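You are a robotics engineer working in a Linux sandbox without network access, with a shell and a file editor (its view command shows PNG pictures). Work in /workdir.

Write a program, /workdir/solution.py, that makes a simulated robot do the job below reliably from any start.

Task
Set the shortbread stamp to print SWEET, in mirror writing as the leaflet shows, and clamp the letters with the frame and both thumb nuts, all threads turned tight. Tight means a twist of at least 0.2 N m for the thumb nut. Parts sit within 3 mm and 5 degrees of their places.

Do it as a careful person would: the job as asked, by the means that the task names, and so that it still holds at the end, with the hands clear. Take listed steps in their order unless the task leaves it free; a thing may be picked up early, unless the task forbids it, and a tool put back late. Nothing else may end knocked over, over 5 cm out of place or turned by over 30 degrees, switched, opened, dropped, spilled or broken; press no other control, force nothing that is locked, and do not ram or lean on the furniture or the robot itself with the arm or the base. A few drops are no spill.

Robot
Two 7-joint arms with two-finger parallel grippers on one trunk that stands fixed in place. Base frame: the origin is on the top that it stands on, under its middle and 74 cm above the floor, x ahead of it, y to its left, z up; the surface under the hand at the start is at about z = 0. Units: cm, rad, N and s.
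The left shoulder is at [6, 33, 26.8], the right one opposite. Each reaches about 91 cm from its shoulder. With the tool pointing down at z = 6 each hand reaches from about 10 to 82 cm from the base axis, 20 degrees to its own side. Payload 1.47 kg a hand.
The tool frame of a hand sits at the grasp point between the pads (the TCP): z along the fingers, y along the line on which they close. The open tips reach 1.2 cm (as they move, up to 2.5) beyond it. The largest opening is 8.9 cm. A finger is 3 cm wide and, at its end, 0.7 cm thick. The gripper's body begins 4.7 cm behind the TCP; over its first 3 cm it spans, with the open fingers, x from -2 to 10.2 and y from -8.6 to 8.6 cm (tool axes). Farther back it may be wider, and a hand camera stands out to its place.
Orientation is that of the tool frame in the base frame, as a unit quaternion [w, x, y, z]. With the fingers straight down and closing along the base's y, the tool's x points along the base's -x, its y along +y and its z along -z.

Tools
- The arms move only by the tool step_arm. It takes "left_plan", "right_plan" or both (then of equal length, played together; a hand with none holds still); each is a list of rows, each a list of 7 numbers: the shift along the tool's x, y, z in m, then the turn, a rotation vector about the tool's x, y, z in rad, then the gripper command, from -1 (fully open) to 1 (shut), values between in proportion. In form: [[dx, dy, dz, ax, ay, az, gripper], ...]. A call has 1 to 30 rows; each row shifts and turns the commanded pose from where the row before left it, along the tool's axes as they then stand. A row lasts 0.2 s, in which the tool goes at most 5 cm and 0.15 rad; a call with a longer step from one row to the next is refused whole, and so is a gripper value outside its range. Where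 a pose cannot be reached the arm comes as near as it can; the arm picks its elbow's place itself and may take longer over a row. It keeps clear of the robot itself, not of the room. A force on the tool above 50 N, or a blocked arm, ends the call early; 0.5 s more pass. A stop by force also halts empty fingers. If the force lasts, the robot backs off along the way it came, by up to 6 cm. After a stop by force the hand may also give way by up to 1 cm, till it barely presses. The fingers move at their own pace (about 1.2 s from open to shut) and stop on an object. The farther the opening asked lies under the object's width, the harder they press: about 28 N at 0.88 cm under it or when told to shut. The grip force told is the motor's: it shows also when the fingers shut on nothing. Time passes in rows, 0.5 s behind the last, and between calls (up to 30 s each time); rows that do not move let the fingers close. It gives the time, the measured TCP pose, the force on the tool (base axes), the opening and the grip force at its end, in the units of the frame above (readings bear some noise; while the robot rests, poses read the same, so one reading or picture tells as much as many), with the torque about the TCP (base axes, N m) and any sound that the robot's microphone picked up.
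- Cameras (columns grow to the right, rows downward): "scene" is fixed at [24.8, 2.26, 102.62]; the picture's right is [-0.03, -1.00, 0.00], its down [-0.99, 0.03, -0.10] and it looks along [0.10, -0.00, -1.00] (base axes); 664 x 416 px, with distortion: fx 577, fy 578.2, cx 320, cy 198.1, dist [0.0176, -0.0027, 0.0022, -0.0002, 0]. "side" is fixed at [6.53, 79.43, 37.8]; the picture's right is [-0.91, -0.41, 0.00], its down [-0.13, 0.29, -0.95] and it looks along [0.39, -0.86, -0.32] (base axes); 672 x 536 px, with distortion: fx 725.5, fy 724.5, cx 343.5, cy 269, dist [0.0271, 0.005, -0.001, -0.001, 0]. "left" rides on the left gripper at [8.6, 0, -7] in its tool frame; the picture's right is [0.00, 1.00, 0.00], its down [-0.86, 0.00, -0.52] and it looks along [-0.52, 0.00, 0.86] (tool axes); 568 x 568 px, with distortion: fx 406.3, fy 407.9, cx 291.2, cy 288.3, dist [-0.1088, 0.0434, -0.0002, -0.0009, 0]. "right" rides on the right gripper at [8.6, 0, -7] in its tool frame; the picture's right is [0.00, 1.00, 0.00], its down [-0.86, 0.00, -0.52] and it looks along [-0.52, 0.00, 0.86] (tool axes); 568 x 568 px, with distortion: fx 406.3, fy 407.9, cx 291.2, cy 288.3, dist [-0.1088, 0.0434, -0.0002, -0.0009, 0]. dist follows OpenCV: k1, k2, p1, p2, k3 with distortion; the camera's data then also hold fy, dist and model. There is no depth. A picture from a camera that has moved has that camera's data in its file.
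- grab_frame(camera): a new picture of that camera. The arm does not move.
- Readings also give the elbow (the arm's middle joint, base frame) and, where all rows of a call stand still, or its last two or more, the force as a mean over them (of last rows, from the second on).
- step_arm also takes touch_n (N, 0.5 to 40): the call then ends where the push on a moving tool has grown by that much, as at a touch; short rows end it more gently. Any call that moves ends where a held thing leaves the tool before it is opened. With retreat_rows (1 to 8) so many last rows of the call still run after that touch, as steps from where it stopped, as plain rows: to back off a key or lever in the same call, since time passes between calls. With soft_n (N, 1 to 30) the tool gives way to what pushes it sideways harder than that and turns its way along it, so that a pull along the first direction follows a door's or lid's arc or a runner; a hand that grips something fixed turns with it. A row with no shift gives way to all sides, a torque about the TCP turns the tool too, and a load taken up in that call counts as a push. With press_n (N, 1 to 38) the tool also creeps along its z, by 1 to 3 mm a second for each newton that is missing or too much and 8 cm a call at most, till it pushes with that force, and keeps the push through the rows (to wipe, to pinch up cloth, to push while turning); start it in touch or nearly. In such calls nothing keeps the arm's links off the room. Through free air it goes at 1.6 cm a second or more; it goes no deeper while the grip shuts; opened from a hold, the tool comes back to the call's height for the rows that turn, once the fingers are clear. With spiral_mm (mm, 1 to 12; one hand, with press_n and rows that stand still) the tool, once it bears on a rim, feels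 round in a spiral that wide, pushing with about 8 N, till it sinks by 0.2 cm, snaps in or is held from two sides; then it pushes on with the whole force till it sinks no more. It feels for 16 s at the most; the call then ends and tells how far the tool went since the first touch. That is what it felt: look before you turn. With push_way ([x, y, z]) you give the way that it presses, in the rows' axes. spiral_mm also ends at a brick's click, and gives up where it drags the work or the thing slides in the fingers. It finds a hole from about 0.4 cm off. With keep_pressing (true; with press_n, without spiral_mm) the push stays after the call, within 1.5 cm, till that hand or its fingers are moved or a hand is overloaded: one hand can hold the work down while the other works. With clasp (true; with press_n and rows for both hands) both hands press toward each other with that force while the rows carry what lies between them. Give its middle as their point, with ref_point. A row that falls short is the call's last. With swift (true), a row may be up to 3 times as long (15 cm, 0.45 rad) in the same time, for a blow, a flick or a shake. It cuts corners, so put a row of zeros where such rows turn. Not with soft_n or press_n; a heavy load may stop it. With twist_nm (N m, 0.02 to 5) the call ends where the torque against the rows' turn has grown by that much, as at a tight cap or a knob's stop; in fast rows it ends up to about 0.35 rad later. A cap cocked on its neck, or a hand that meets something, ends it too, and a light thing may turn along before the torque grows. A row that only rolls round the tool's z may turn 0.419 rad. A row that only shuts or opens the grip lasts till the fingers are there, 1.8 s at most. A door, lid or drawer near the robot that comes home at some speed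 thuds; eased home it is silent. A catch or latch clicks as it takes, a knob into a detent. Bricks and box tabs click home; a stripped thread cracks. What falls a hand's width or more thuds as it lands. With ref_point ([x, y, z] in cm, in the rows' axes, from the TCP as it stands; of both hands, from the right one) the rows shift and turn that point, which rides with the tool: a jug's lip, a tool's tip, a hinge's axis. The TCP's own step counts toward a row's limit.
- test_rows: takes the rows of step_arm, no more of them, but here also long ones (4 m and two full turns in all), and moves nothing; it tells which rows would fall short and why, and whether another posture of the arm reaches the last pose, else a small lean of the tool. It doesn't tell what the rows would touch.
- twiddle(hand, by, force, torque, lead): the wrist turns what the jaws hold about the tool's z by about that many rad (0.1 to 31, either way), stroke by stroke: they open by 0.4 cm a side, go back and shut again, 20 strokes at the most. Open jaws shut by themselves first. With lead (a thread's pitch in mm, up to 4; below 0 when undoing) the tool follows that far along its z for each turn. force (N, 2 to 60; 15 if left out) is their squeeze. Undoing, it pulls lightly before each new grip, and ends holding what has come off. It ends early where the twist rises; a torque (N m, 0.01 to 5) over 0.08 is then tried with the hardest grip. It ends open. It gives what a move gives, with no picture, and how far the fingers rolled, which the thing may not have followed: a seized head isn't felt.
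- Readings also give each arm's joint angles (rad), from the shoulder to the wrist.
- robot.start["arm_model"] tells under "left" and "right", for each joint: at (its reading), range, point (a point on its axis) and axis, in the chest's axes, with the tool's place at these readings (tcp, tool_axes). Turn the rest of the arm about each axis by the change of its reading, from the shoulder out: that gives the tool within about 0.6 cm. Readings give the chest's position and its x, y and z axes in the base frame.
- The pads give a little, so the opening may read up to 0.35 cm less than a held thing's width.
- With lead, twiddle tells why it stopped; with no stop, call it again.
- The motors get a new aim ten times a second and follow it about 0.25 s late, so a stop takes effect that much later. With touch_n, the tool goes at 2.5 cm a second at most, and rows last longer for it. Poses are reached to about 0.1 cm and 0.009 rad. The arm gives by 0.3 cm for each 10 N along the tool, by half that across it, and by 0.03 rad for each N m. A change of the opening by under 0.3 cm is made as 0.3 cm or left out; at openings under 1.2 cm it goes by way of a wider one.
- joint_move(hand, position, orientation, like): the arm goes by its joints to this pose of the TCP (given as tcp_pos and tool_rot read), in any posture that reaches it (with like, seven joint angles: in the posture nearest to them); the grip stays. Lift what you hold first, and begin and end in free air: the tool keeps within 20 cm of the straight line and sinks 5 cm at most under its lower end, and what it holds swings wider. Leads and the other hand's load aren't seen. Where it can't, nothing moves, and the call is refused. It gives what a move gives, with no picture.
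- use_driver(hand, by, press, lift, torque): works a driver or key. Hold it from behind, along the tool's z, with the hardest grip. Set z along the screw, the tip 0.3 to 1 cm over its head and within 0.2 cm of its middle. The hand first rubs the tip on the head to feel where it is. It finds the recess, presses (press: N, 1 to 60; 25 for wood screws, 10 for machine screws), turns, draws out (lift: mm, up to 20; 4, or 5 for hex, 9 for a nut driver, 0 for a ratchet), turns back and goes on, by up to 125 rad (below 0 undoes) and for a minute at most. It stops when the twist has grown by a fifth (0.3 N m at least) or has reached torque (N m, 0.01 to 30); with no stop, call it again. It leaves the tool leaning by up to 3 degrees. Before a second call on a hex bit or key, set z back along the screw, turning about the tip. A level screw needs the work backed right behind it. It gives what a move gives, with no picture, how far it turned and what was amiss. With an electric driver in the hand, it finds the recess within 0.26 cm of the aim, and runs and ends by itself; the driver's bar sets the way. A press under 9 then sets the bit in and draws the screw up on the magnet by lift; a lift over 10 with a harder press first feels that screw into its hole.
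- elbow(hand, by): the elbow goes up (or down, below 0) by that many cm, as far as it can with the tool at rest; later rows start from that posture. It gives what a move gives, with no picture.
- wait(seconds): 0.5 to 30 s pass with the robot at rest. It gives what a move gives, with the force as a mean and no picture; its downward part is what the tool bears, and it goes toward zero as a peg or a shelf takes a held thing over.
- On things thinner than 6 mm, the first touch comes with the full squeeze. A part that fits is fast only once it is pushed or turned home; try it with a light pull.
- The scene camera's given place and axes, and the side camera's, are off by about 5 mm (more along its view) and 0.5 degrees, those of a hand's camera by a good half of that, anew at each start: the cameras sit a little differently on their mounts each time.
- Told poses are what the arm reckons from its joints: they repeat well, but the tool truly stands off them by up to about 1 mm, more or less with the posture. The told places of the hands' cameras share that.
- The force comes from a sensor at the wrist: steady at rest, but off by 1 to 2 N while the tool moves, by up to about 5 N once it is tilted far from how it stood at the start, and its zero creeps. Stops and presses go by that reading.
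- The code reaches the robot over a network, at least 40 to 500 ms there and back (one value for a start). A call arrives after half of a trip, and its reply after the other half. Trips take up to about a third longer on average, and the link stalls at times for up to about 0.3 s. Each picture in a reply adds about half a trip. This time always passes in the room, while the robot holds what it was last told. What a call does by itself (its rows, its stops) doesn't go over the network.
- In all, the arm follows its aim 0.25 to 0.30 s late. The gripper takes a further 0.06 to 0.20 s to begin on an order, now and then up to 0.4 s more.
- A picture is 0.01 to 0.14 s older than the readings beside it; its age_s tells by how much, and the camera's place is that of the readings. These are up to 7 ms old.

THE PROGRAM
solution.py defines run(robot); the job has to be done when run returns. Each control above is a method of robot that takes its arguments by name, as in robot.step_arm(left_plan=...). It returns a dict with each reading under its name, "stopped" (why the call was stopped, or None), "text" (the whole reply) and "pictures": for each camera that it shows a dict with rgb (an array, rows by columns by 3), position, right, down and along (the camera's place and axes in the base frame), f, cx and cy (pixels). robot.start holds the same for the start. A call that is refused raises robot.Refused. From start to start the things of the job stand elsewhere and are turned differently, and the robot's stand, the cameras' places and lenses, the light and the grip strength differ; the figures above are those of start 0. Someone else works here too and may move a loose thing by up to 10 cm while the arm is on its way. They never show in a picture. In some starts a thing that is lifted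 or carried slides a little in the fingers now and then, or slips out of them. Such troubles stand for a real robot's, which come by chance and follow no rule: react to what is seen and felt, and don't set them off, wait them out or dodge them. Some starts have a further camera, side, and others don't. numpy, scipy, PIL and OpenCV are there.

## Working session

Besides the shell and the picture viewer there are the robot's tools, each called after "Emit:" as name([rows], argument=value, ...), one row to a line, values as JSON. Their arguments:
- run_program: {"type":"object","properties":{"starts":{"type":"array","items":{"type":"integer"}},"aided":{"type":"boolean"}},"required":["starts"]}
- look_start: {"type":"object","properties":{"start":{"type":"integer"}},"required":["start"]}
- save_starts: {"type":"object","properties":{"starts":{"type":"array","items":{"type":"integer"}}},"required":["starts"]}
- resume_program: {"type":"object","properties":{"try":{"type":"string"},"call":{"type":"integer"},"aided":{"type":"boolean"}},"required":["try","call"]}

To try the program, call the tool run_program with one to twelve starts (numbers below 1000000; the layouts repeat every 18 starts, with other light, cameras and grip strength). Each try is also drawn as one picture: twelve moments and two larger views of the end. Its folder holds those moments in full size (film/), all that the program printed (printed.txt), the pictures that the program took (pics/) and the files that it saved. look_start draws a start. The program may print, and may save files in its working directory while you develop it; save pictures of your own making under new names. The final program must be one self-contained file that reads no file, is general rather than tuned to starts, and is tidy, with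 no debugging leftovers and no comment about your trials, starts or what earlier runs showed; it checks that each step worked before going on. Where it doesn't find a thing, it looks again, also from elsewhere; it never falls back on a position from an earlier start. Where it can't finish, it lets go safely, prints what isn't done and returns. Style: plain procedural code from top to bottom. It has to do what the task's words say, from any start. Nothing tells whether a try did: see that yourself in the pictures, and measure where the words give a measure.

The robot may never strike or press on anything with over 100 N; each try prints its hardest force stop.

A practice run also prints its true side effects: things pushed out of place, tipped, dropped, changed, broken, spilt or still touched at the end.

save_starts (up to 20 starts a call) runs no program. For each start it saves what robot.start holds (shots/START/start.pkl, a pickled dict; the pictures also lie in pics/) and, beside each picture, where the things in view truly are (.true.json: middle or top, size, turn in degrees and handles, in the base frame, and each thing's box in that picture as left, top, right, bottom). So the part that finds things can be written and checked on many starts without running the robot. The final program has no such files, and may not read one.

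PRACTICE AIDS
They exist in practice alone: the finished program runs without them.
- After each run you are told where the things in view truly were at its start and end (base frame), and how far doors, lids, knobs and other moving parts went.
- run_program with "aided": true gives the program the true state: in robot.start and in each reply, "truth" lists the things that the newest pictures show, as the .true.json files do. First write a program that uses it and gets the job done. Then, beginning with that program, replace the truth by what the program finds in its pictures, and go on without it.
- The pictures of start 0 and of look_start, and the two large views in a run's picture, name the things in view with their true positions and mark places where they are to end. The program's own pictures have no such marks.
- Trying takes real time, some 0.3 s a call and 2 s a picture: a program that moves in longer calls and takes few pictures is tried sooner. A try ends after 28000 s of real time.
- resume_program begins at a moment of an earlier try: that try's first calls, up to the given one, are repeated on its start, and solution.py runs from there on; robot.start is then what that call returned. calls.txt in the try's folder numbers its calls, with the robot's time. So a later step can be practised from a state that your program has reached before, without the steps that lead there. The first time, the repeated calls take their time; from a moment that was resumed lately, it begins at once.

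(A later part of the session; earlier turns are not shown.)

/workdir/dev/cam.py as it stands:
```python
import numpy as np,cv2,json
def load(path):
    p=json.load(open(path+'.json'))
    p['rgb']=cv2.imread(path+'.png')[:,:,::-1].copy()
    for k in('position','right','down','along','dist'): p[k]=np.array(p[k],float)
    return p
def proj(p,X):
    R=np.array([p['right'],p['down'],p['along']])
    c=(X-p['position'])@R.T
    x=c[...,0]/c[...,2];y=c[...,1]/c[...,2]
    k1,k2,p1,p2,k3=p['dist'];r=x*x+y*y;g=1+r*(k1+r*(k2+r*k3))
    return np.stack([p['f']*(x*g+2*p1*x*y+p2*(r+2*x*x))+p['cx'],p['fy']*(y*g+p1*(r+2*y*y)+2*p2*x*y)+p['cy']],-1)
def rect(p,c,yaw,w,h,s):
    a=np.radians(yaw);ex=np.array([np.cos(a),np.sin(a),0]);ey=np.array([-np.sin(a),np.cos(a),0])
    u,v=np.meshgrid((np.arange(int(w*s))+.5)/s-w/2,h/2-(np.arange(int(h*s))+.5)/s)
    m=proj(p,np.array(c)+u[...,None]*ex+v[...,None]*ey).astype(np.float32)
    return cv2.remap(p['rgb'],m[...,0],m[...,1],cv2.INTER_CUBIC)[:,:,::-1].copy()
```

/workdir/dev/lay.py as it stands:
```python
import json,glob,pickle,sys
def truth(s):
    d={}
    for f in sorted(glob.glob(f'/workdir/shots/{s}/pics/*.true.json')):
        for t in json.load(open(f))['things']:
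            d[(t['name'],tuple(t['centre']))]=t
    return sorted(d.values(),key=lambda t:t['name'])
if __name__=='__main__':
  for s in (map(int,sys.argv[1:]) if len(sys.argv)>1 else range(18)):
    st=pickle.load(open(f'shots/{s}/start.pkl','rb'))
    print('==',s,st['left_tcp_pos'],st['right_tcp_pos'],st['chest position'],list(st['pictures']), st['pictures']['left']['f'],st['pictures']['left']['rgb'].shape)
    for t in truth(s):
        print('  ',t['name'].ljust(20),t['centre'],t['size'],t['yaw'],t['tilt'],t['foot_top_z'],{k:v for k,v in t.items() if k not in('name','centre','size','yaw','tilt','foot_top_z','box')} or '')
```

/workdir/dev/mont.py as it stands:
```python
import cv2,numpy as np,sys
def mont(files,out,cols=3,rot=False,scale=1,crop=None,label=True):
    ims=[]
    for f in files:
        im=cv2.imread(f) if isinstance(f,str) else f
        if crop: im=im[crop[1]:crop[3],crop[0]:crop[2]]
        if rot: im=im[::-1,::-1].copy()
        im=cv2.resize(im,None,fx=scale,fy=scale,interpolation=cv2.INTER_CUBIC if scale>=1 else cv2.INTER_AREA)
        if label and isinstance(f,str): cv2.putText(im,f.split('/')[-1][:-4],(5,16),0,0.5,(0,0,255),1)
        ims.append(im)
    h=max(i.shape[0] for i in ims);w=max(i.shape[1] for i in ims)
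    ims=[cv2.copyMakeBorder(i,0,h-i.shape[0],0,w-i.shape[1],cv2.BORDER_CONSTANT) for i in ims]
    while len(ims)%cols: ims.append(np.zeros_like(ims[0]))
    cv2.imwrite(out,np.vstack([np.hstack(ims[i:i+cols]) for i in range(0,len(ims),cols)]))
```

```bash
cd /workdir; grep -E "^(dt|no ik|refused)" runs/005_start2/printed.txt | sed -E 's/ F \[.*gap [0-9.]+ [0-9.]+//; s/-?0\.0([],])/0\1/g; s/ err \[[^]]*\] \[[^]]*\]//' | cut -c1-250
python3 -c "
import sys;sys.path.insert(0,'dev')
from mont import mont
from cam import *
import pickle
P=pickle.load(open('runs/005_start2/pics.pkl','rb'))
ims=[]
for p in P[-3:]:
    s=20
    u,v=np.meshgrid(np.arange(26*s)/s-13,20-np.arange(24*s)/s)
    X=np.stack([34+u,14+0*u,20+v],-1);m=proj(p,X).astype(np.float32)
    im=cv2.remap(p['rgb'],m[...,0],m[...,1],cv2.INTER_CUBIC)[:,:,::-1].copy()
    for k in range(1,26,2): im[::4,k*s]=(255,0,0)
    for k in range(0,24,2): im[k*s,::4]=(255,0,0)
    cv2.circle(im,(13*s,20*s),3,(0,0,255))
    ims.append(im)
mont(ims,'dev/m1.png',cols=3)
"
```

```text
dt 7.2 dq [0.01, 0, -0.01, 0, 0, 0, 0.01]  right t 7.2 p [29.96, -35.03, 19.97] q [-0.09, -0.84, 0.01, 2.79, 0, 1.18, 3.05]  
dt 1.9 dq [-0.01, 0, 0, 0, 0, 0, 0]  left t 9.1 p [35.32, 9.99, 21.65] q [0.67, -0.31, 0, 2.4, 0, 1.06, -2.48]  
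dt 1.8 dq [0.03, 0, -0.04, 0, 0.01, 0, -0.01]  left t 12.0 p [44.58, 9.98, 18.84] q [0.41, 0.3, 0.04, 1.76, 0.18, 1.5, -2.75]  
dt 2.9 dq [0.04, 0, -0.04, 0, 0, 0, 0]  left t 16.1 p [42.23, 6.65, 18.63] q [0.55, -0.06, 0.04, 2.25, 0.11, 0.9, -1.04]  
dt 4.6 dq [0.04, 0, -0.04, -0.01, -0.01, 0.01, 0]  left t 21.9 p [42.3, 13.33, 18.62] q [0.5, -0.1, 0.04, 2.27, -0.09, 1.02, 2.16]  
dt 2.6 dq [-0.01, 0, 0.01, 0, 0.01, 0, -0.01]  left t 25.7 p [40.46, 10.2, 22.82] q [0.67, -0.44, -0.01, 2.6, -0.39, 0.61, 0.79]  
dt 3.6 dq [-0.06, 0, 0.06, 0, 0.01, 0, -0.01]  left t 30.4 p [37.33, 5.84, 15.45] q [0.86, -0.09, -0.06, 2.38, -0.28, 0.86, -1.46]  
dt 6.1 dq [0.05, 0, -0.04, 0, 0, 0, 0.01]  left t 37.6 p [40.91, 11.16, 13.08] q [0.51, -0.05, 0.04, 2.4, 0, 0.8, 3.0]  
dt 7.5 dq [0.1, 0, -0.1, 0, 0, 0, 0]  left t 46.2 p [34.02, 11.31, 12.84] q [0.43, 0.06, 0.1, 2.26, 0.23, 1.23, -2.74]  
dt 3.1 dq [0.06, 0, -0.06, 0, -0.02, 0, 0.02]  left t 52.1 p [31.32, 8.2, 14.26] q [0.72, -0.26, 0.06, 2.58, 0.02, 0.83, -0.81]  
dt 3.7 dq [0.05, 0, -0.04, 0, -0.02, 0, 0.01]  left t 58.5 p [32.54, 14.1, 14.23] q [0.57, -0.37, 0.04, 2.67, 0.02, 0.84, 1.75]  
dt 6.3 dq [0.15, 0, -0.16, 0, 0.01, 0, 0]  left t 67.6 p [38.51, 29.32, 12.89] q [-0.07, 0.03, 0.16, 2.29, 0.03, 1.27, -3.07]  
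dt 2.8 dq [0, 0, 0, 0, 0, 0, 0]  left t 73.1 p [35.84, 26.25, 14.23] q [0.22, -0.45, 0, 2.74, 0, 0.85, -1.34]  
dt 3.7 dq [0.02, 0, -0.02, 0, -0.01, 0, 0.01]  left t 79.6 p [37.05, 32.03, 14.23] q [0.01, -0.43, 0.02, 2.72, 0.01, 0.85, 1.16]  
dt 3.0 dq [-0.07, 0, 0.08, 0, -0.01, 0.01, 0.02]  left t 85.3 p [45.69, 37.06, 13.89] q [-0.01, 0.23, -0.08, 2.0, -0.02, 1.36, 3.06]  
dt 6.1 dq [-0.02, 0, 0.02, 0, 0.01, 0, -0.01]  left t 94.2 p [42.96, 33.96, 15.24] q [0, -0.23, -0.02, 2.52, -0.01, 0.86, -1.59]  
dt 3.7 dq [0.05, 0, -0.04, 0, -0.01, 0, 0.01]  left t 100.6 p [44.28, 39.77, 15.24] q [-0.22, -0.17, 0.04, 2.45, 0.01, 0.86, 0.96]  
dt 3.1 dq [-0.01, 0, 0.01, 0, 0, 0, 0]  left t 106.5 p [48.77, 48.24, 12.88] q [-0.27, 0.4, -0.01, 1.78, -0.12, 1.4, 2.91]  
dt 6.2 dq [0.09, 0, -0.09, 0, 0, 0, 0]  left t 115.5 p [45.99, 45.16, 14.23] q [-0.38, -0.05, 0.09, 2.36, 0, 0.83, -1.87]  
dt 3.8 dq [0, 0, 0, 0, 0, 0, 0.01]  left t 122.0 p [47.29, 51.02, 14.22] q [-0.41, 0.05, 0, 2.25, 0, 0.85, 0.73]  
dt 3.2 dq [0.04, 0.01, -0.03, 0, -0.02, 0, 0.02]  left t 128.0 p [29.96, 39.97, 20.01] q [-0.32, -0.8, 0.03, 2.77, 0.02, 1.16, 2.84]  
dt 7.1 dq [-0.06, 0, 0.06, 0, 0.01, 0, -0.01]  right t 135.1 p [40.03, -9.93, 20.63] q [0.66, -0.17, -0.06, 2.29, -0.01, 1.02, -2.54]  
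dt 1.9 dq [0.02, 0, -0.03, 0, 0.01, 0, -0.01]  right t 138.1 p [49.25, -10.02, 17.8] q [0.38, 0.45, 0.03, 1.56, 0.16, 1.54, -2.77]  
dt 6.5 dq [-0.03, 0, 0.03, 0, 0, 0, 0]  right t 145.8 p [47.02, -13.3, 17.62] q [0.51, 0.04, -0.03, 2.14, -0.1, 1.01, 2.11]  
dt 4.6 dq [0.12, 0, -0.13, 0, 0.02, 0, -0.01]  right t 151.6 p [47.01, -6.7, 17.69] q [0.42, 0.08, 0.13, 2.12, 0.09, 0.9, -1.09]  
dt 3.5 dq [0.05, 0, -0.04, 0, -0.02, 0, 0.02]  right t 156.3 p [44.34, -9.6, 25.69] q [0.63, -0.31, 0.04, 2.41, -0.51, 0.76, 1.14]  
dt 2.9 dq [0.04, 0, -0.04, 0, -0.01, 0, 0.01]  right t 160.4 p [42.1, -14.14, 14.51] q [0.43, -0.21, 0.04, 2.58, 0.1, 0.57, 2.84]  
dt 6.3 dq [0.03, 0, -0.03, 0, 0.01, 0, 0]  right t 167.9 p [45.64, -8.86, 12.07] q [0.52, 0.13, 0.03, 2.22, 0, 0.8, -1.89]  
dt 5.4 dq [-0.01, 0, 0, 0, 0.01, 0, -0.01]  left t 174.4 p [33.97, 13.92, 20.04] q [0.61, -0.42, 0, 2.53, -0.01, 1.03, -0.96]  
dt 4.3 dq [-0.01, 0, 0, 0, 0, 0, 0]  right t 180.4 p [33.99, -9.55, 29.78] q [0.18, -0.62, 0, 2.67, 1.13, 1.19, 1.23]  
```

View /workdir/dev/m1.png

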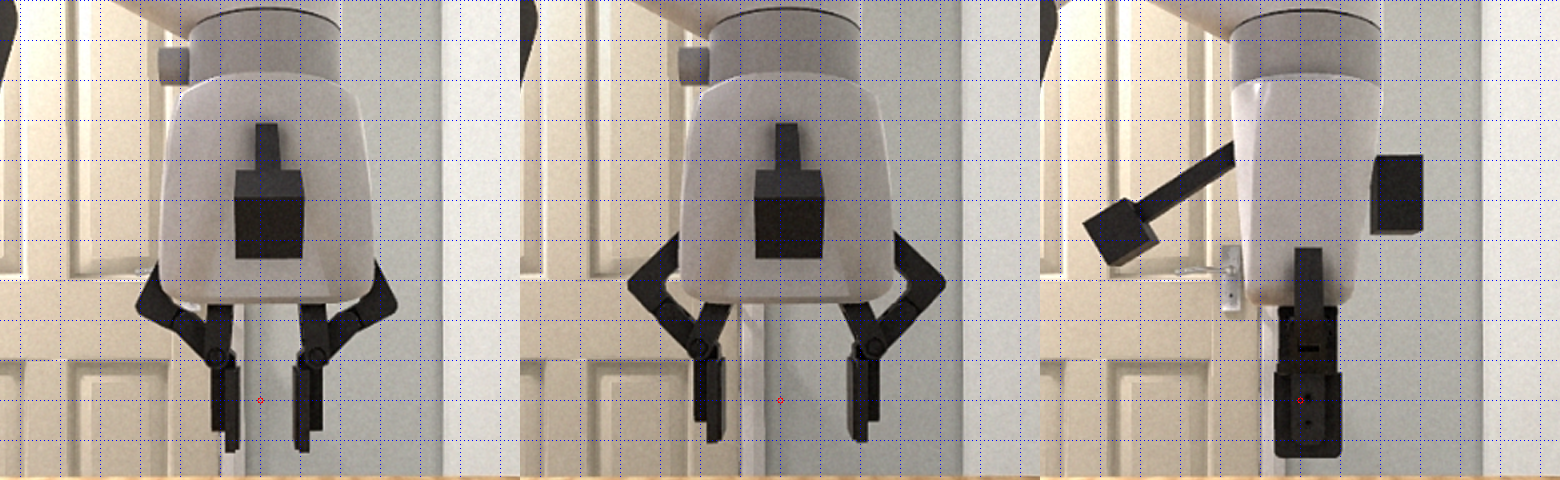

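```bash
cd /workdir && python3 -c "
import pickle,numpy as np
from scipy.spatial.transform import Rotation as Rot
def Rq(q): return Rot.from_quat([q[1],q[2],q[3],q[0]]).as_matrix()
P=pickle.load(open('runs/005_start2/pics.pkl','rb'))
for p in P[::2]:
    h=p['cam'];r=p['read'];R=Rq(r[h+'_tool_rot'])
    print(h,np.round(R.T@(p['position']-r[h+'_tcp_pos']),2),np.round(R.T@p['along'],4),np.round(R.T@p['right'],4),p['age_s'])
for s in range(0,18,3):
    r=pickle.load(open(f'shots/{s}/start.pkl','rb'))
    for h in('left','right'):
        p=r['pictures'][h];R=Rq(r[h+'_tool_rot'])
        print(s,h,np.round(R.T@(p['position']-r[h+'_tcp_pos']),2),np.round(R.T@p['along'],4),p['f'],p['fy'],p['cx'],p['cy'],p['dist'])
"
```

```text
left [ 8.67 -0.03 -6.96] [-5.178e-01  4.000e-04  8.555e-01] [ 8.e-04  1.e+00 -1.e-04] 0.045
left [ 8.7  -0.02 -6.93] [-0.5163 -0.0017  0.8564] [-0.0015  1.      0.001 ] 0.039
left [ 8.66 -0.03 -6.96] [-0.5168 -0.0012  0.8562] [-9.e-04  1.e+00  9.e-04] 0.04
left [ 8.67  0.01 -6.95] [-0.5182 -0.0009  0.8553] [-5.0000e-04  1.0001e+00  8.0000e-04] 0.022
left [ 8.72 -0.02 -6.98] [-0.5165 -0.0013  0.8563] [-1.2e-03  1.0e+00  9.0e-04] 0.044
left [ 8.65 -0.02 -6.96] [-5.168e-01  2.000e-04  8.560e-01] [-0.0013  1.     -0.001 ] 0.031
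left [ 8.7  -0.01 -6.92] [-0.5185 -0.0016  0.8551] [-1.8e-03  1.0e+00  9.0e-04] 0.016
left [ 8.67 -0.04 -6.95] [-0.5171 -0.0015  0.8558] [-1.6e-03  1.0e+00  7.0e-04] 0.019
left [ 8.69 -0.03 -6.94] [-0.5181  0.0009  0.8552] [ 2.e-04  1.e+00 -9.e-04] 0.044
left [ 8.73 -0.01 -6.95] [-5.164e-01 -7.000e-04  8.563e-01] [-6.e-04  1.e+00  4.e-04] 0.034
right [ 8.66  0.1  -7.04] [-5.189e-01  3.000e-04  8.548e-01] [-0.0011  1.     -0.0011] 0.046
right [ 8.68  0.14 -7.01] [-0.5168 -0.0017  0.8561] [-2.3e-03  1.0e+00  6.0e-04] 0.037
right [ 8.66  0.09 -7.02] [-5.167e-01 -6.000e-04  8.562e-01] [-9.e-04  1.e+00  2.e-04] 0.027
right [ 8.66  0.13 -7.03] [-5.162e-01 -5.000e-04  8.565e-01] [-4.e-04  1.e+00  3.e-04] 0.024
right [ 8.65  0.13 -7.02] [-5.163e-01 -5.000e-04  8.564e-01] [-4.e-04  1.e+00  3.e-04] 0.044
0 left [ 8.7  -0.02 -6.97] [-5.181e-01  5.000e-04  8.553e-01] 406.3 407.9 291.2 288.3 [-0.1088  0.0434 -0.0002 -0.0009  0.    ]
0 right [ 8.66  0.13 -7.02] [-5.176e-01  1.000e-04  8.557e-01] 406.3 407.9 291.2 288.3 [-0.1088  0.0434 -0.0002 -0.0009  0.    ]
3 left [ 8.67 -0.01 -6.93] [-0.5166 -0.0013  0.8562] 406.3 407.9 291.2 288.3 [-0.1088  0.0434 -0.0002 -0.0009  0.    ]
3 right [ 8.66  0.09 -7.02] [-0.5158 -0.0009  0.8567] 406.3 407.9 291.2 288.3 [-0.1088  0.0434 -0.0002 -0.0009  0.    ]
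6 left [ 8.68 -0.03 -6.95] [-5.159e-01 -2.000e-04  8.567e-01] 406.3 407.9 291.2 288.3 [-0.1088  0.0434 -0.0002 -0.0009  0.    ]
6 right [ 8.65  0.11 -7.02] [-5.159e-01 -1.000e-04  8.567e-01] 406.3 407.9 291.2 288.3 [-0.1088  0.0434 -0.0002 -0.0009  0.    ]
9 left [ 8.68 -0.02 -6.99] [-5.157e-01  4.000e-04  8.568e-01] 406.3 407.9 291.2 288.3 [-0.1088  0.0434 -0.0002 -0.0009  0.    ]
9 right [ 8.67  0.09 -7.01] [-0.5169  0.      0.856 ] 406.3 407.9 291.2 288.3 [-0.1088  0.0434 -0.0002 -0.0009  0.    ]
12 left [ 8.68 -0.05 -6.96] [-0.5186  0.0016  0.855 ] 406.3 407.9 291.2 288.3 [-0.1088  0.0434 -0.0002 -0.0009  0.    ]
12 right [ 8.66  0.16 -7.03] [-0.5188  0.0012  0.8549] 406.3 407.9 291.2 288.3 [-0.1088  0.0434 -0.0002 -0.0009  0.    ]
15 left [ 8.71 -0.03 -6.96] [-5.170e-01 -7.000e-04  8.559e-01] 406.3 407.9 291.2 288.3 [-0.1088  0.0434 -0.0002 -0.0009  0.    ]
15 right [ 8.66  0.11 -7.03] [-5.166e-01  8.000e-04  8.562e-01] 406.3 407.9 291.2 288.3 [-0.1088  0.0434 -0.0002 -0.0009  0.    ]
```

Emit:
save_starts(starts=[18,37,56,75,94,113,132,151,170,189,208,227,246,265,284,303,322,341])

```text
shots/18: start.pkl, pics/000_scene.true.json, pics/000_right.true.json, pics/000_left.true.json, pics/000_side.true.json
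shots/37: start.pkl, pics/000_scene.true.json, pics/000_right.true.json, pics/000_left.true.json, pics/000_side.true.json
shots/56: start.pkl, pics/000_scene.true.json, pics/000_right.true.json, pics/000_left.true.json, pics/000_side.true.json
shots/75: start.pkl, pics/000_scene.true.json, pics/000_right.true.json, pics/000_left.true.json, pics/000_side.true.json
shots/94: start.pkl, pics/000_scene.true.json, pics/000_right.true.json, pics/000_left.true.json, pics/000_side.true.json
shots/113: start.pkl, pics/000_scene.true.json, pics/000_right.true.json, pics/000_left.true.json, pics/000_side.true.json
shots/132: start.pkl, pics/000_scene.true.json, pics/000_right.true.json, pics/000_left.true.json, pics/000_side.true.json
shots/151: start.pkl, pics/000_scene.true.json, pics/000_right.true.json, pics/000_left.true.json, pics/000_side.true.json
shots/170: start.pkl, pics/000_scene.true.json, pics/000_right.true.json, pics/000_left.true.json, pics/000_side.true.json
shots/189: start.pkl, pics/000_scene.true.json, pics/000_right.true.json, pics/000_left.true.json, pics/000_side.true.json
shots/208: start.pkl, pics/000_scene.true.json, pics/000_right.true.json, pics/000_left.true.json, pics/000_side.true.json
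shots/227: start.pkl, pics/000_scene.true.json, pics/000_right.true.json, pics/000_left.true.json, pics/000_side.true.json
shots/246: start.pkl, pics/000_scene.true.json, pics/000_right.true.json, pics/000_left.true.json, pics/000_side.true.json
shots/265: start.pkl, pics/000_scene.true.json, pics/000_right.true.json, pics/000_left.true.json, pics/000_side.true.json
shots/284: start.pkl, pics/000_scene.true.json, pics/000_right.true.json, pics/000_left.true.json, pics/000_side.true.json
shots/303: start.pkl, pics/000_scene.true.json, pics/000_right.true.json, pics/000_left.true.json, pics/000_side.true.json
shots/322: start.pkl, pics/000_scene.true.json, pics/000_right.true.json, pics/000_left.true.json, pics/000_side.true.json
shots/341: start.pkl, pics/000_scene.true.json, pics/000_right.true.json, pics/000_left.true.json, pics/000_side.true.json
```

```bash
cd /workdir && python3 -c "
import sys;sys.path.insert(0,'dev')
from lay import truth
from mont import mont
import numpy as np,pickle
L=[18, 37, 56, 75, 94, 113, 132, 151, 170, 189, 208, 227, 246, 265, 284, 303, 322, 341]
for s in L:
    a=truth(s);b=truth(s%18)
    d=[min([np.linalg.norm(np.array(t['centre'])-u['centre']) for u in b if u['name']==t['name']] or [-1]) for t in a]
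    st=pickle.load(open(f'shots/{s}/start.pkl','rb'));s0=pickle.load(open(f'shots/{s%18}/start.pkl','rb'))
    print(s,s%18,round(max(d),1),st['left_tcp_pos'],st['pictures']['scene']['position'],s0['pictures']['scene']['position'],st['pictures']['side']['position'])
mont([f'shots/{s}/pics/000_left.png' for s in L],'dev/m1.png',cols=6,scale=0.56,rot=True,label=False)
"
```

```text
18 0 0.0 [45.06, 10.55, 28.49] [ 17.22  -5.99 101.46] [ 24.8    2.26 102.62] [ 13.11 -72.95  53.15]
37 1 0.0 [40.47, 49.75, 31.44] [ 19.45  14.21 105.94] [ 10.12   4.79 102.47] [-11.69 101.71  31.65]
56 2 0.0 [37.25, 27.53, 31.77] [ 54.41   5.32 140.03] [ -0.3    7.95 101.12] [  5.19   8.36 103.08]
75 3 0.1 [37.15, 39.44, 34.32] [  5.35   5.64 104.71] [  5.47  -2.47 103.  ] [10.75 97.15 61.47]
94 4 0.0 [47.17, 46.95, 32.95] [11.45  6.49 98.13] [ 21.93  14.45 100.72] [14.81 75.84 75.22]
113 5 0.0 [44.57, 48.25, 27.83] [ 9.17  1.21 99.68] [ 46.88  40.49 100.93] [ 1.94 74.21 76.74]
132 6 0.1 [39.32, 30.11, 32.98] [  0.15   0.2  102.72] [ 38.97  15.82 108.62] [ 48.6  117.58  90.69]
151 7 0.0 [41.1, 51.89, 28.97] [ -3.56  -6.49 131.33] [ 47.    21.46 103.23] [10.18 86.47 64.83]
170 8 0.0 [41.93, 40.5, 28.52] [ 23.59   6.52 103.3 ] [ 2.07  0.75 97.39] [-9.63 78.35 64.49]
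189 9 0.0 [41.03, 35.25, 27.69] [-2.4  21.87 98.47] [ 4.25 31.48 99.13] [-29.94 -44.05 107.56]
208 10 0.0 [42.57, 36.0, 29.22] [ 53.2   34.4  135.95] [13.89  5.49 99.99] [ -4.91 -24.27  76.55]
227 11 0.0 [40.56, 28.57, 30.97] [ 41.98  -8.6  106.03] [  0.23  17.43 101.44] [-14.57  55.82  77.77]
246 12 0.0 [43.11, 26.38, 26.29] [ 24.05  12.4  106.27] [ -0.6   14.95 102.63] [-1.74 97.05 31.66]
265 13 0.1 [45.8, 47.94, 29.97] [ 22.65  18.47 108.47] [ -3.1    7.92 101.88] [ 9.73 82.16 80.06]
284 14 0.1 [39.24, 50.65, 30.33] [ 6.77 18.69 99.81] [ 29.88  46.38 110.4 ] [-15.63 -33.12  66.46]
303 15 0.1 [36.29, 28.7, 31.74] [  8.86  25.23 100.97] [  7.51   5.63 101.41] [ 19.28 -61.35  62.56]
322 16 0.0 [36.28, 28.79, 32.24] [ 9.37 23.12 99.79] [ 1.062e+01 -8.000e-02  9.990e+01] [43.33 78.15 71.44]
341 17 0.0 [45.39, -9.18, 27.37] [ 21.94 -11.85 103.01] [ 41.95 -12.76 103.43] [  8.48 -96.5   45.89]
```

View /workdir/dev/m1.png

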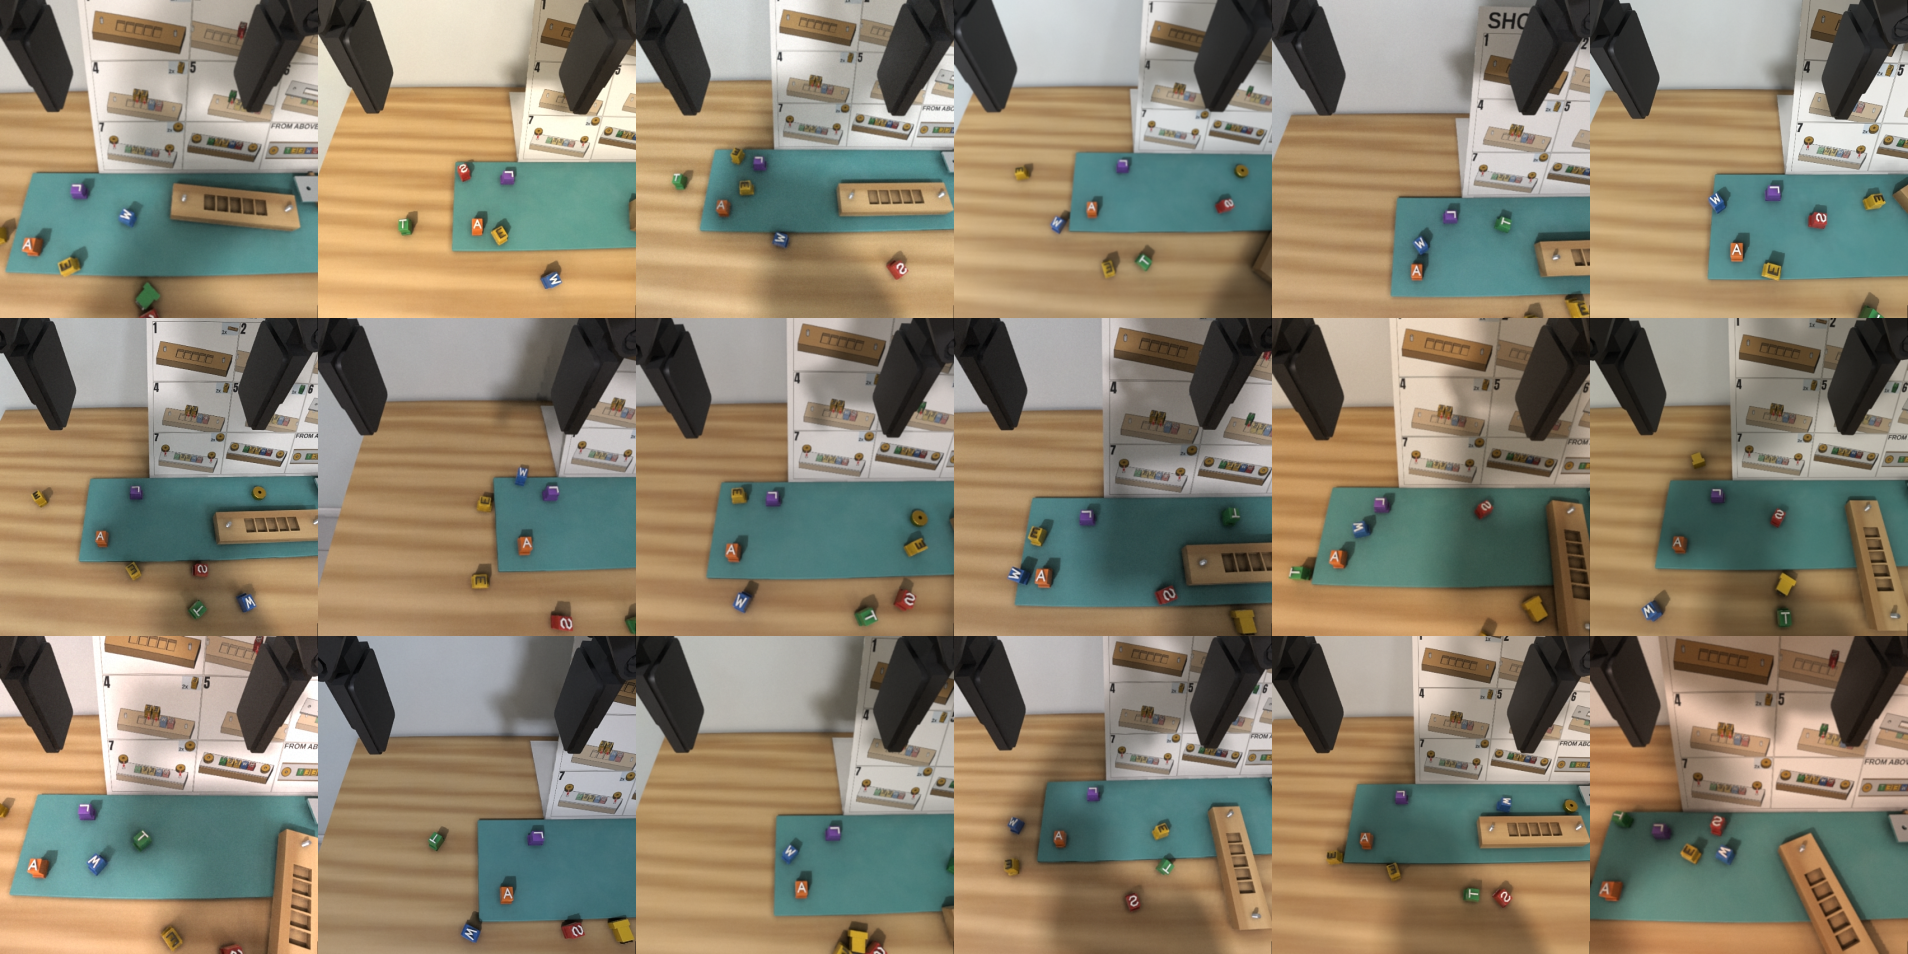

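```bash
cd /workdir && cat > dev/fit0.py <<'E'
import numpy as np,cv2,pickle,sys
from scipy.optimize import least_squares
from scipy.spatial.transform import Rotation as Rot
from cam import proj
def Rq(q): return Rot.from_quat([q[1],q[2],q[3],q[0]]).as_matrix()
def rod(v): return cv2.Rodrigues(np.asarray(v,float))[0]
def rectpts(cx,cy,w,h,z,nx,ny):
    P=[];T=[]
    for s in(-1,1):
        for u in np.linspace(-.42,.42,nx): P.append([cx+u*w,cy+s*h/2,z]);T.append([1,0,0])
        for u in np.linspace(-.42,.42,ny): P.append([cx+s*w/2,cy+u*h,z]);T.append([0,1,0])
    return np.array(P),np.array(T,float)
def circ(cx,cy,r,z,n):
    a=np.arange(n)*2*np.pi/n
    return np.stack([cx+r*np.cos(a),cy+r*np.sin(a),z+0*a],1),np.stack([-np.sin(a),np.cos(a),0*a],1)
def cat(L): return np.vstack([l[0] for l in L]),np.vstack([l[1] for l in L])
def block(d): return cat([rectpts(0,0,19,5,0,40,12)]+[rectpts(i*d[0],0,d[1],d[2],0,6,8) for i in range(-2,3)])
def frame(d): return cat([rectpts(0,0,19,4.4,0,40,12),rectpts(0,0,d[0],d[1],0,30,8),circ(d[2],0,d[3],0,16),circ(-d[2],0,d[3],0,16)])
def cam(p,c,mode):
    q=dict(p);R=np.array([p['right'],p['down'],p['along']]).T;t=p['position']
    h=p['cam'];Rt=Rq(p['read'][h+'_tool_rot']);pt=np.array(p['read'][h+'_tcp_pos'])
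    M=np.array([[0,1,0],[-.8561,0,-.5168],[-.5168,0,.8561]]).T
    if mode==1: t=pt+R@M.T@np.array([8.67,0,-7])
    if mode==2: R=Rt@M;t=pt+Rt@np.array([8.67,0,-7])
    q['position']=t+R@M.T@c[:3];R=R@rod(c[3:]);q['right'],q['down'],q['along']=R.T
    return q
def search(p,X,T,L):
    u=proj(p,X);t=proj(p,X+.01*T)-u;t/=np.linalg.norm(t,axis=1)[:,None];n=np.stack([-t[:,1],t[:,0]],1)
    s=np.arange(-L-1,L+1.01,.5);im=cv2.GaussianBlur(p['rgb'].astype(np.float32),(0,0),.6);pr=0
    for k in(-1,0,1):
        m=(u[:,None]+s[None,:,None]*n[:,None]+k*t[:,None]).astype(np.float32)
        pr=pr+cv2.remap(im,m[...,0],m[...,1],cv2.INTER_CUBIC)/3
    g=np.linalg.norm(pr[:,2:]-pr[:,:-2],axis=2);s=s[1:-1]
    i=np.argmax((g*np.exp(-s**2/(2*L*L)))[:,1:-1]*((g[:,1:-1]>=g[:,2:])&(g[:,1:-1]>=g[:,:-2])),1)+1;r=np.arange(len(i))
    a,b,c=g[r,i-1],g[r,i],g[r,i+1];o=s[i]+.5*np.clip((a-c)/(2*(a-2*b+c)-1e-6),-1,1)
    return u+o[:,None]*n,n,(b>8)&(u>8).all(1)&(u<560).all(1)
def calib(P,model,d0,t0,mode):
    x=np.r_[t0,0,0,0,np.zeros(6),d0];R0=rod([0,0,-np.pi/2])
    def pts(x):
        X,T=model(x[12:]);R=rod(x[3:6])@R0;return X@R.T+x[:3],T@R.T
    for L in(10,6,3,2,2):
        X,T=pts(x);O=[search(cam(p,x[6:12],mode),X,T,L) for p in P]
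        def res(x,cat=True):
            X,T=pts(x);r=[(((proj(cam(p,x[6:12],mode),X)-u)*n).sum(1))[ok] for p,(u,n,ok) in zip(P,O)]
            return np.concatenate(r+[(x[12:]-d0)*(1000 if L>3 else 0)]) if cat else r
        x=least_squares(res,x,loss='cauchy',f_scale=L/4).x
    print(mode,'pose',x[:3].round(3),np.degrees(x[3:6]).round(2),'cam',x[6:9].round(3),np.degrees(x[9:12]).round(2),'d',x[12:].round(3),[round(float(np.median(np.abs(r))),2) for r in res(x,False)])
    out=[]
    for k,p in enumerate(P):
        y=least_squares(lambda y:res(x+np.r_[y[:3],0,0,y[3],np.zeros(len(x)-6)],False)[k],np.zeros(4),loss='cauchy',f_scale=.5);out.append(y.x[:3].round(3).tolist()+[round(float(np.median(np.abs(y.fun))),2)])
    print('   ',out)
    return x
if __name__=='__main__':
    P=pickle.load(open('/workdir/runs/005_start2/pics.pkl','rb'))
    for mode in(0,1,2):
        calib([p for p in P if p['tag']=='block'],block,[1.95,1.7,2.5],[42.3,10,3.1],mode)
        calib([p for p in P if p['tag']=='frame'],frame,[9.7,2.0,7.8,.38],[49.5,-11.5,2.5],mode)
E
cd dev && python3 fit0.py
```

```text
0 pose [42.31   9.936  3.164] [-0.12 -0.25  0.33] cam [-0.04   0.346 -0.307] [ 0.19  0.3  -0.64] d [1.951 1.709 2.493] [0.17, 0.12, 0.16, 0.23, 0.16, 0.1, 0.09]
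    [[0.006, 0.004, 0.018, 0.09], [0.001, 0.002, -0.009, 0.11], [0.01, -0.0, -0.02, 0.12], [-0.02, -0.001, -0.017, 0.13], [-0.001, -0.014, 0.0, 0.13], [-0.009, 0.005, 0.001, 0.08], [0.003, 0.002, 0.004, 0.09]]
0 pose [ 49.56  -11.551   2.502] [ 0.15  0.06 -0.71] cam [0.045 0.14  0.282] [0.01 0.1  0.64] d [9.674 1.967 7.795 0.366] [0.14, 0.13, 0.17, 0.12, 0.09, 0.18, 0.15]
    [[0.009, -0.016, -0.016, 0.13], [0.002, 0.003, 0.01, 0.15], [-0.005, 0.007, -0.047, 0.13], [0.001, 0.01, 0.022, 0.09], [-0.0, 0.007, -0.004, 0.09], [0.017, -0.013, 0.001, 0.13], [0.016, 0.01, -0.032, 0.12]]
1 pose [42.305  9.932  3.169] [-0.04 -0.19 -0.12] cam [-0.053  0.389 -0.277] [ 0.22  0.15 -0.21] d [1.95  1.708 2.494] [0.09, 0.16, 0.26, 0.12, 0.2, 0.13, 0.09]
    [[-0.004, -0.003, 0.012, 0.08], [0.006, -0.013, -0.006, 0.13], [0.0, 0.042, -0.004, 0.11], [-0.007, -0.013, -0.03, 0.13], [0.015, -0.016, 0.001, 0.13], [-0.008, 0.007, -0.004, 0.09], [-0.003, 0.003, 0.005, 0.08]]
1 pose [ 49.552 -11.548   2.553] [ 0.12  0.01 -0.58] cam [0.02  0.276 0.182] [0.07 0.02 0.48] d [9.681 1.967 7.797 0.368] [0.13, 0.12, 0.15, 0.16, 0.13, 0.13, 0.16]
    [[0.008, 0.008, -0.016, 0.11], [0.004, 0.002, -0.006, 0.14], [-0.002, -0.002, -0.036, 0.12], [0.003, -0.018, 0.022, 0.1], [0.001, 0.034, -0.004, 0.1], [0.01, -0.008, 0.002, 0.12], [-0.005, 0.008, -0.002, 0.09]]
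2 pose [42.302  9.931  3.16 ] [-0.03 -0.16 -0.12] cam [-0.053  0.379 -0.264] [ 0.18  0.14 -0.19] d [1.949 1.709 2.493] [0.3, 0.14, 0.33, 0.14, 0.17, 0.12, 0.1]
    [[-0.006, -0.028, 0.011, 0.09], [0.007, 0.001, -0.005, 0.12], [-0.002, 0.059, 0.012, 0.12], [-0.002, -0.008, -0.034, 0.13], [0.008, -0.019, -0.0, 0.13], [-0.001, 0.012, -0.005, 0.09], [-0.005, 0.002, 0.003, 0.08]]
2 pose [ 49.545 -11.554   2.593] [ 0.1   0.08 -0.53] cam [-0.019  0.246  0.1  ] [0.2  0.06 0.49] d [9.676 1.968 7.795 0.368] [0.15, 0.21, 0.12, 0.36, 0.27, 0.24, 0.12]
    [[-0.003, 0.005, -0.018, 0.13], [-0.011, -0.01, -0.002, 0.14], [0.005, 0.005, -0.031, 0.14], [0.025, -0.01, 0.009, 0.14], [-0.018, 0.054, 0.009, 0.12], [0.016, -0.015, 0.006, 0.13], [-0.0, 0.008, -0.006, 0.11]]
```

```bash
cd /workdir && python3 -c "
import sys;sys.path.insert(0,'dev')
from mont import mont
import pickle,numpy as np,cv2
P=pickle.load(open('runs/004_start2/pics.pkl','rb'))
g=lambda a:(255*(a/255.)**.55).astype(np.uint8)[:,:,::-1]
mont([g(P[0]['rgb'][330:568,0:170]),g(P[2]['rgb'][310:548,70:240]),g(P[4]['rgb'][310:548,110:280])],'dev/m1.png',cols=3,scale=3)
"
```

```text
(no output)
```

View /workdir/dev/m1.png

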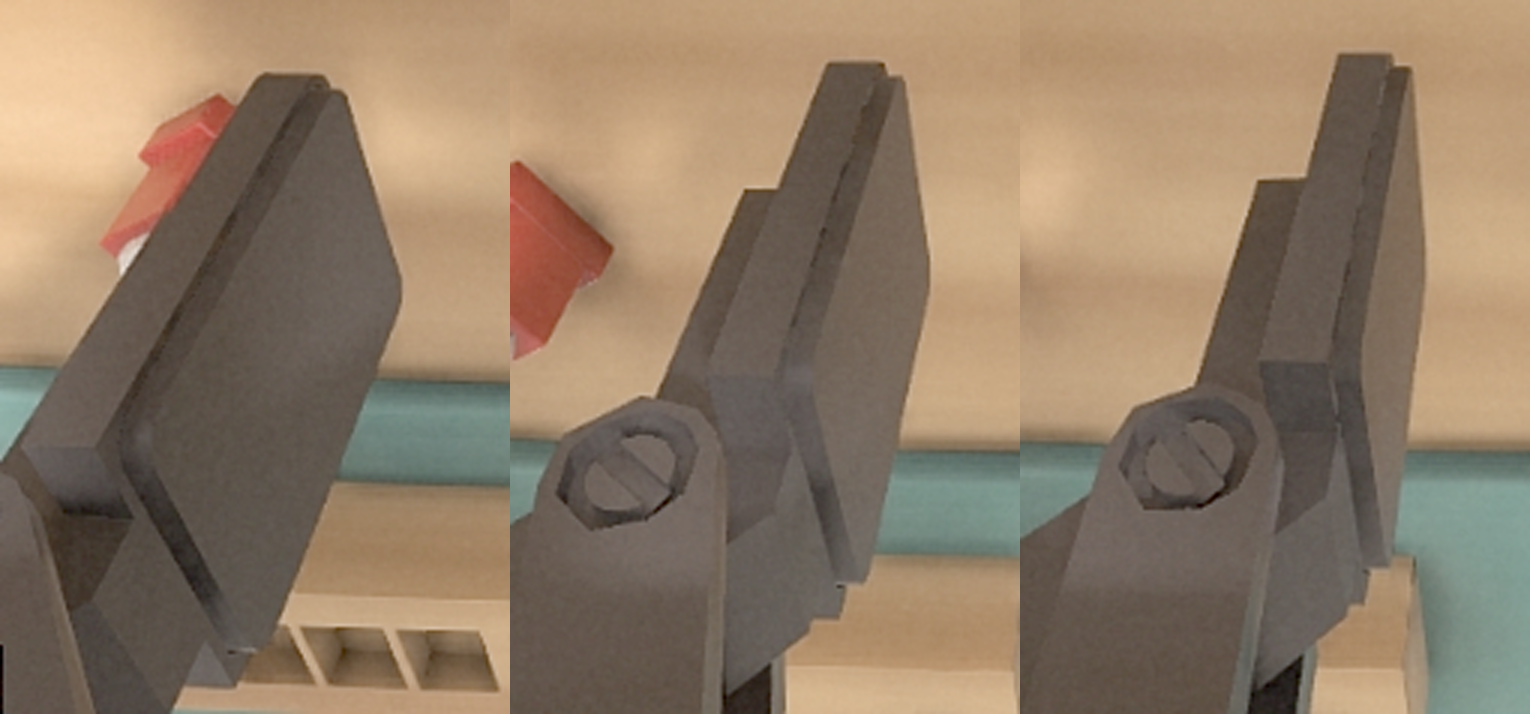

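```bash
cd /workdir && cat > dev/fing.py <<'E'
from fit0 import *
import glob
M=np.array([[0,1,0],[-.8561,0,-.5168],[-.5168,0,.8561]]).T
def tip(g): return np.sqrt(5.5**2-(g/2-.894)**2)-2.97
def line(a,b,n):
    a=np.array(a,float);b=np.array(b,float);return a+np.linspace(0,1,n)[:,None]*(b-a),np.tile((b-a)/np.linalg.norm(b-a),(n,1))
d0=np.array([1.5,0.0,0.1,1.6,0.7,0.09,1.35,1.1,0.8])
def fingers(g,d):
    L=[];t=tip(g)
    for s in(-1,1):
        y=lambda v:s*(g/2+v)
        L+=[line([-d[0],y(d[1]),t-.6],[-d[0],y(d[1]),t-3.4],20),line([-1.1,y(d[1]),t-d[2]],[1.1,y(d[1]),t-d[2]],16),
            line([d[3],y(d[4]),t-.4],[d[3],y(d[4]),t-(3.3 if g>8 else 1.6)],16),line([d[3]-d[5],y(.35),t-d[5]],[d[3]-d[5],y(.6),t-d[5]],8)]
    return cat(L)
def view(p,c):
    q=dict(p);q['position']=np.array([8.67,0,-7])+c[:3];q['right'],q['down'],q['along']=(M@rod(c[3:])).T;return q
def solve(ps,d,c=None,Ls=(24,16,8,4,2,2)):
    c=np.zeros(6) if c is None else c
    for L in Ls:
        O=[search(view(p,c),*fingers(g,d),L) for p,g in ps]
        def res(c,d=d):
            return np.concatenate([(((proj(view(p,c),fingers(g,d)[0])-u)*n).sum(1))[ok] for (p,g),(u,n,ok) in zip(ps,O)]+[c/[.25,.25,.25,.006,.006,.006]*.15*L/2])
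        r=least_squares(res,c,loss='cauchy',f_scale=L/4);c=r.x
    return c,res
if __name__=='__main__':
    G=[]
    P=pickle.load(open('/workdir/runs/004_start2/pics.pkl','rb'))
    G.append([(p,p['read']['left_finger_gap']) for p in P[:6]])
    for f in sorted(glob.glob('/workdir/shots/*/start.pkl')):
        s=pickle.load(open(f,'rb'))
        for h in('left','right'): G.append([(s['pictures'][h],s[h+'_finger_gap'])])
    d=d0.copy();C=[None]*len(G)
    for it in range(3):
        S=[solve(g,d,c,(24,16,8,4,3) if it==0 else (3,2)) for g,c in zip(G,C)];C=[s[0] for s in S]
        H=np.eye(9)*1e-3;b=np.zeros(9)
        for k,(c,res) in enumerate(S):
            r=res(c,d);w=1/np.sqrt(1+(r/.5)**2)*(3 if k==0 else 1)
            Jc=np.stack([(res(c+e*1e-4,d)-r)/1e-4 for e in np.eye(6)],1)*w[:,None];Jd=np.stack([(res(c,d+e*1e-4)-r)/1e-4 for e in np.eye(9)],1)*w[:,None]
            Q=np.eye(len(r))-Jc@np.linalg.pinv(Jc);H+=Jd.T@Q@Jd;b+=Jd.T@Q@(r*w)
        H[0,0]+=1e5;H[2,2]+=1e5
        d=d-np.linalg.solve(H,b);print(d.round(3))
    C=np.array(C);np.set_printoptions(suppress=True)
    f=lambda c:np.r_[c[:3],np.degrees(c[3:])].round(3)
    print('mean L',f(C[1::2].mean(0)),'R',f(C[2::2].mean(0)),'std',f(C[1:].std(0)),'max',f(np.abs(C).max(0)))
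    print('res',np.round([np.percentile(np.abs(r(c,d)),80) for c,r in S],2))
    print('start2',f(C[0]))
    for g in G[0]: print(g[1],f(solve([g],d,C[0],(3,2))[0]))
    P=pickle.load(open('/workdir/runs/005_start2/pics.pkl','rb'))
    for p in P[:7]+P[19:26]: print(p['cam'],f(solve([(p,p['read'][p['cam']+'_finger_gap'])],d)[0]))
E
cd dev && time python3 fing.py
```

```text
[1.5   0.    0.099 1.597 0.689 0.11  1.35  1.1   0.8  ]
[ 1.500e+00 -1.000e-03  9.900e-02  1.575e+00  6.880e-01  1.090e-01
  1.350e+00  1.100e+00  8.000e-01]
[ 1.500e+00 -1.000e-03  9.900e-02  1.562e+00  6.900e-01  1.050e-01
  1.350e+00  1.100e+00  8.000e-01]
mean L [-0.133 -0.005  0.025  0.384  0.088 -0.096] R [-0.116  0.02  -0.042  0.387  0.018  0.003] std [0.252 0.247 0.299 0.447 0.802 0.538] max [0.792 1.432 0.96  2.695 5.969 4.308]
res [0.34 0.25 0.26 0.23 0.24 0.25 0.29 0.41 0.39 0.23 0.21 0.25 0.21 0.22
 0.2  0.18 0.19 0.27 0.33 0.21 0.2  0.28 0.17 0.25 0.26 0.38 0.4  0.27
 0.18 0.38 0.28 0.22 0.23 0.23 0.2  0.33 0.2  0.24 0.24 0.22 0.36 0.2
 0.25 0.34 0.26 0.24 0.24 0.23 0.26 0.21 0.27 0.47 0.22 0.25 0.22 0.29
 0.25 0.19 0.27 0.32 0.22 1.2  0.29 0.24 0.28 0.42 0.35 1.66 0.23 0.28
 0.28 0.25 0.42]
start2 [-0.112  0.341 -0.236  0.315  0.298 -0.295]
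8.87 [-0.128  0.38  -0.246  0.396  0.139 -0.238]
6.67 [-0.1    0.323 -0.205  0.158  0.365 -0.336]
4.5 [-0.05   0.33  -0.217 -0.033  0.354 -0.293]
3.07 [-0.215  0.34  -0.216  0.63   0.286 -0.312]
2.2 [-0.023  0.341 -0.158 -0.271  0.303 -0.289]
1.8 [-0.042  0.347 -0.169 -0.164  0.264 -0.309]
left [-0.133  0.378 -0.249  0.423  0.142 -0.237]
left [-0.139  0.387 -0.258  0.488  0.11  -0.208]
left [-0.143  0.383 -0.259  0.501  0.127 -0.225]
left [-0.146  0.404 -0.265  0.519  0.048 -0.179]
left [-0.146  0.377 -0.262  0.519  0.141 -0.247]
left [-0.137  0.376 -0.256  0.462  0.15  -0.242]
left [-0.143  0.382 -0.263  0.507  0.121 -0.241]
right [-0.02   0.223  0.289  0.144  0.117  0.027]
right [-0.019  0.232  0.288  0.15   0.095  0.037]
right [-0.018  0.227  0.289  0.145  0.118  0.029]
right [-0.026  0.232  0.278  0.213  0.085  0.038]
right [-0.021  0.214  0.284  0.173  0.149 -0.009]
right [-0.011  0.235  0.293  0.109  0.081  0.049]
right [-0.014  0.229  0.292  0.112  0.097  0.033]
real	0m14.647s
user	0m14.014s
sys	0m1.047s
```

```bash
cd /workdir/dev && cat > col.py <<'E'
from fit0 import *
import glob,json
def chroma(rgb):
    l=np.log(cv2.GaussianBlur(rgb.astype(np.float32),(0,0),.7)+6); return np.stack([l[...,0]-l[...,1],l[...,2]-l[...,1]],-1)
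P=pickle.load(open('/workdir/runs/005_start2/pics.pkl','rb'))
def refs(c):
    teal=(np.abs(c[...,0]+.48)<.22)&(np.abs(c[...,1]+.02)<.2); wood=(np.abs(c[...,0]-.28)<.17)&(np.abs(c[...,1]+.42)<.25)
    return np.median(c[teal],0) if teal.sum()>3000 else None,np.median(c[wood],0)
for p in P[:26:3]: print(p['cam'],refs(chroma(p['rgb'])),p['rgb'].mean().round())
img=np.full((2,900,900,3),255,np.uint8);TT=[];WW=[]
for f in sorted(glob.glob('/workdir/shots/*/start.pkl')):
    s=pickle.load(open(f,'rb'))
    for h in('left','right'):
        p=s['pictures'][h];c=chroma(p['rgb']);t,w=refs(c)
        if t is None: continue
        TT.append(t);WW.append(w)
        off=((t-[-.46,-.03])+(w-[.28,-.42]))/2
        sel=np.zeros(c.shape[:2],bool)
        for th in json.load(open(f.replace('start.pkl',f'pics/000_{h}.true.json')))['things']:
            if 'tile' in th['name'] or 'nut' in th['name']:
                a,b,cc,d=th['box'];sel[max(b,0):d,max(a,0):cc]=True
        gx=np.linalg.norm(cv2.Sobel(c,-1,1,0),axis=2)+np.linalg.norm(cv2.Sobel(c,-1,0,1),axis=2)
        sel&=gx<.5
        sel[:300:9,::9]=True
        for k,cc in enumerate((c,c-off)):
            u=np.clip((cc[sel]*250+450).astype(int),0,899);img[k,899-u[:,1],u[:,0]]=p['rgb'][sel][:,::-1]
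print(np.mean(TT,0),np.std(TT,0),np.mean(WW,0),np.std(WW,0),np.std(np.array(TT)-WW,0))
for k in range(-3,4): img[:,450+k*125,::3]=0;img[:,::3,450+k*125]=0
cv2.imwrite('m1.png',np.hstack(img)[150:])
E
python3 col.py
```

```text
left (array([-0.3281846 , -0.08024573], dtype=float32), array([ 0.3080237, -0.41081  ], dtype=float32)) 104.0
left (array([-0.31385517, -0.07762909], dtype=float32), array([ 0.2959242, -0.3840413], dtype=float32)) 115.0
left (array([-0.3225026 , -0.07904148], dtype=float32), array([ 0.30606508, -0.3998475 ], dtype=float32)) 109.0
left (array([-0.3041501 , -0.09252548], dtype=float32), array([ 0.29822063, -0.39049435], dtype=float32)) 125.0
left (array([-0.3173864, -0.0769341], dtype=float32), array([ 0.28879976, -0.36003256], dtype=float32)) 130.0
left (array([-0.3151474 , -0.07450056], dtype=float32), array([ 0.28716373, -0.36692047], dtype=float32)) 122.0
left (array([-0.3196063 , -0.07473564], dtype=float32), array([ 0.2852249 , -0.37691593], dtype=float32)) 146.0
right (array([-0.36580753, -0.04980087], dtype=float32), array([ 0.23004723, -0.3578148 ], dtype=float32)) 124.0
right (array([-0.39434528, -0.04910135], dtype=float32), array([ 0.2320056 , -0.36463737], dtype=float32)) 121.0Traceback (most recent call last):
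  File "/workdir/dev/col.py", line 21, in <module>
    a,b,cc,d=th['box'];sel[max(b,0):d,max(a,0):cc]=True
             ~~^^^^^^^
KeyError: 'box'
```

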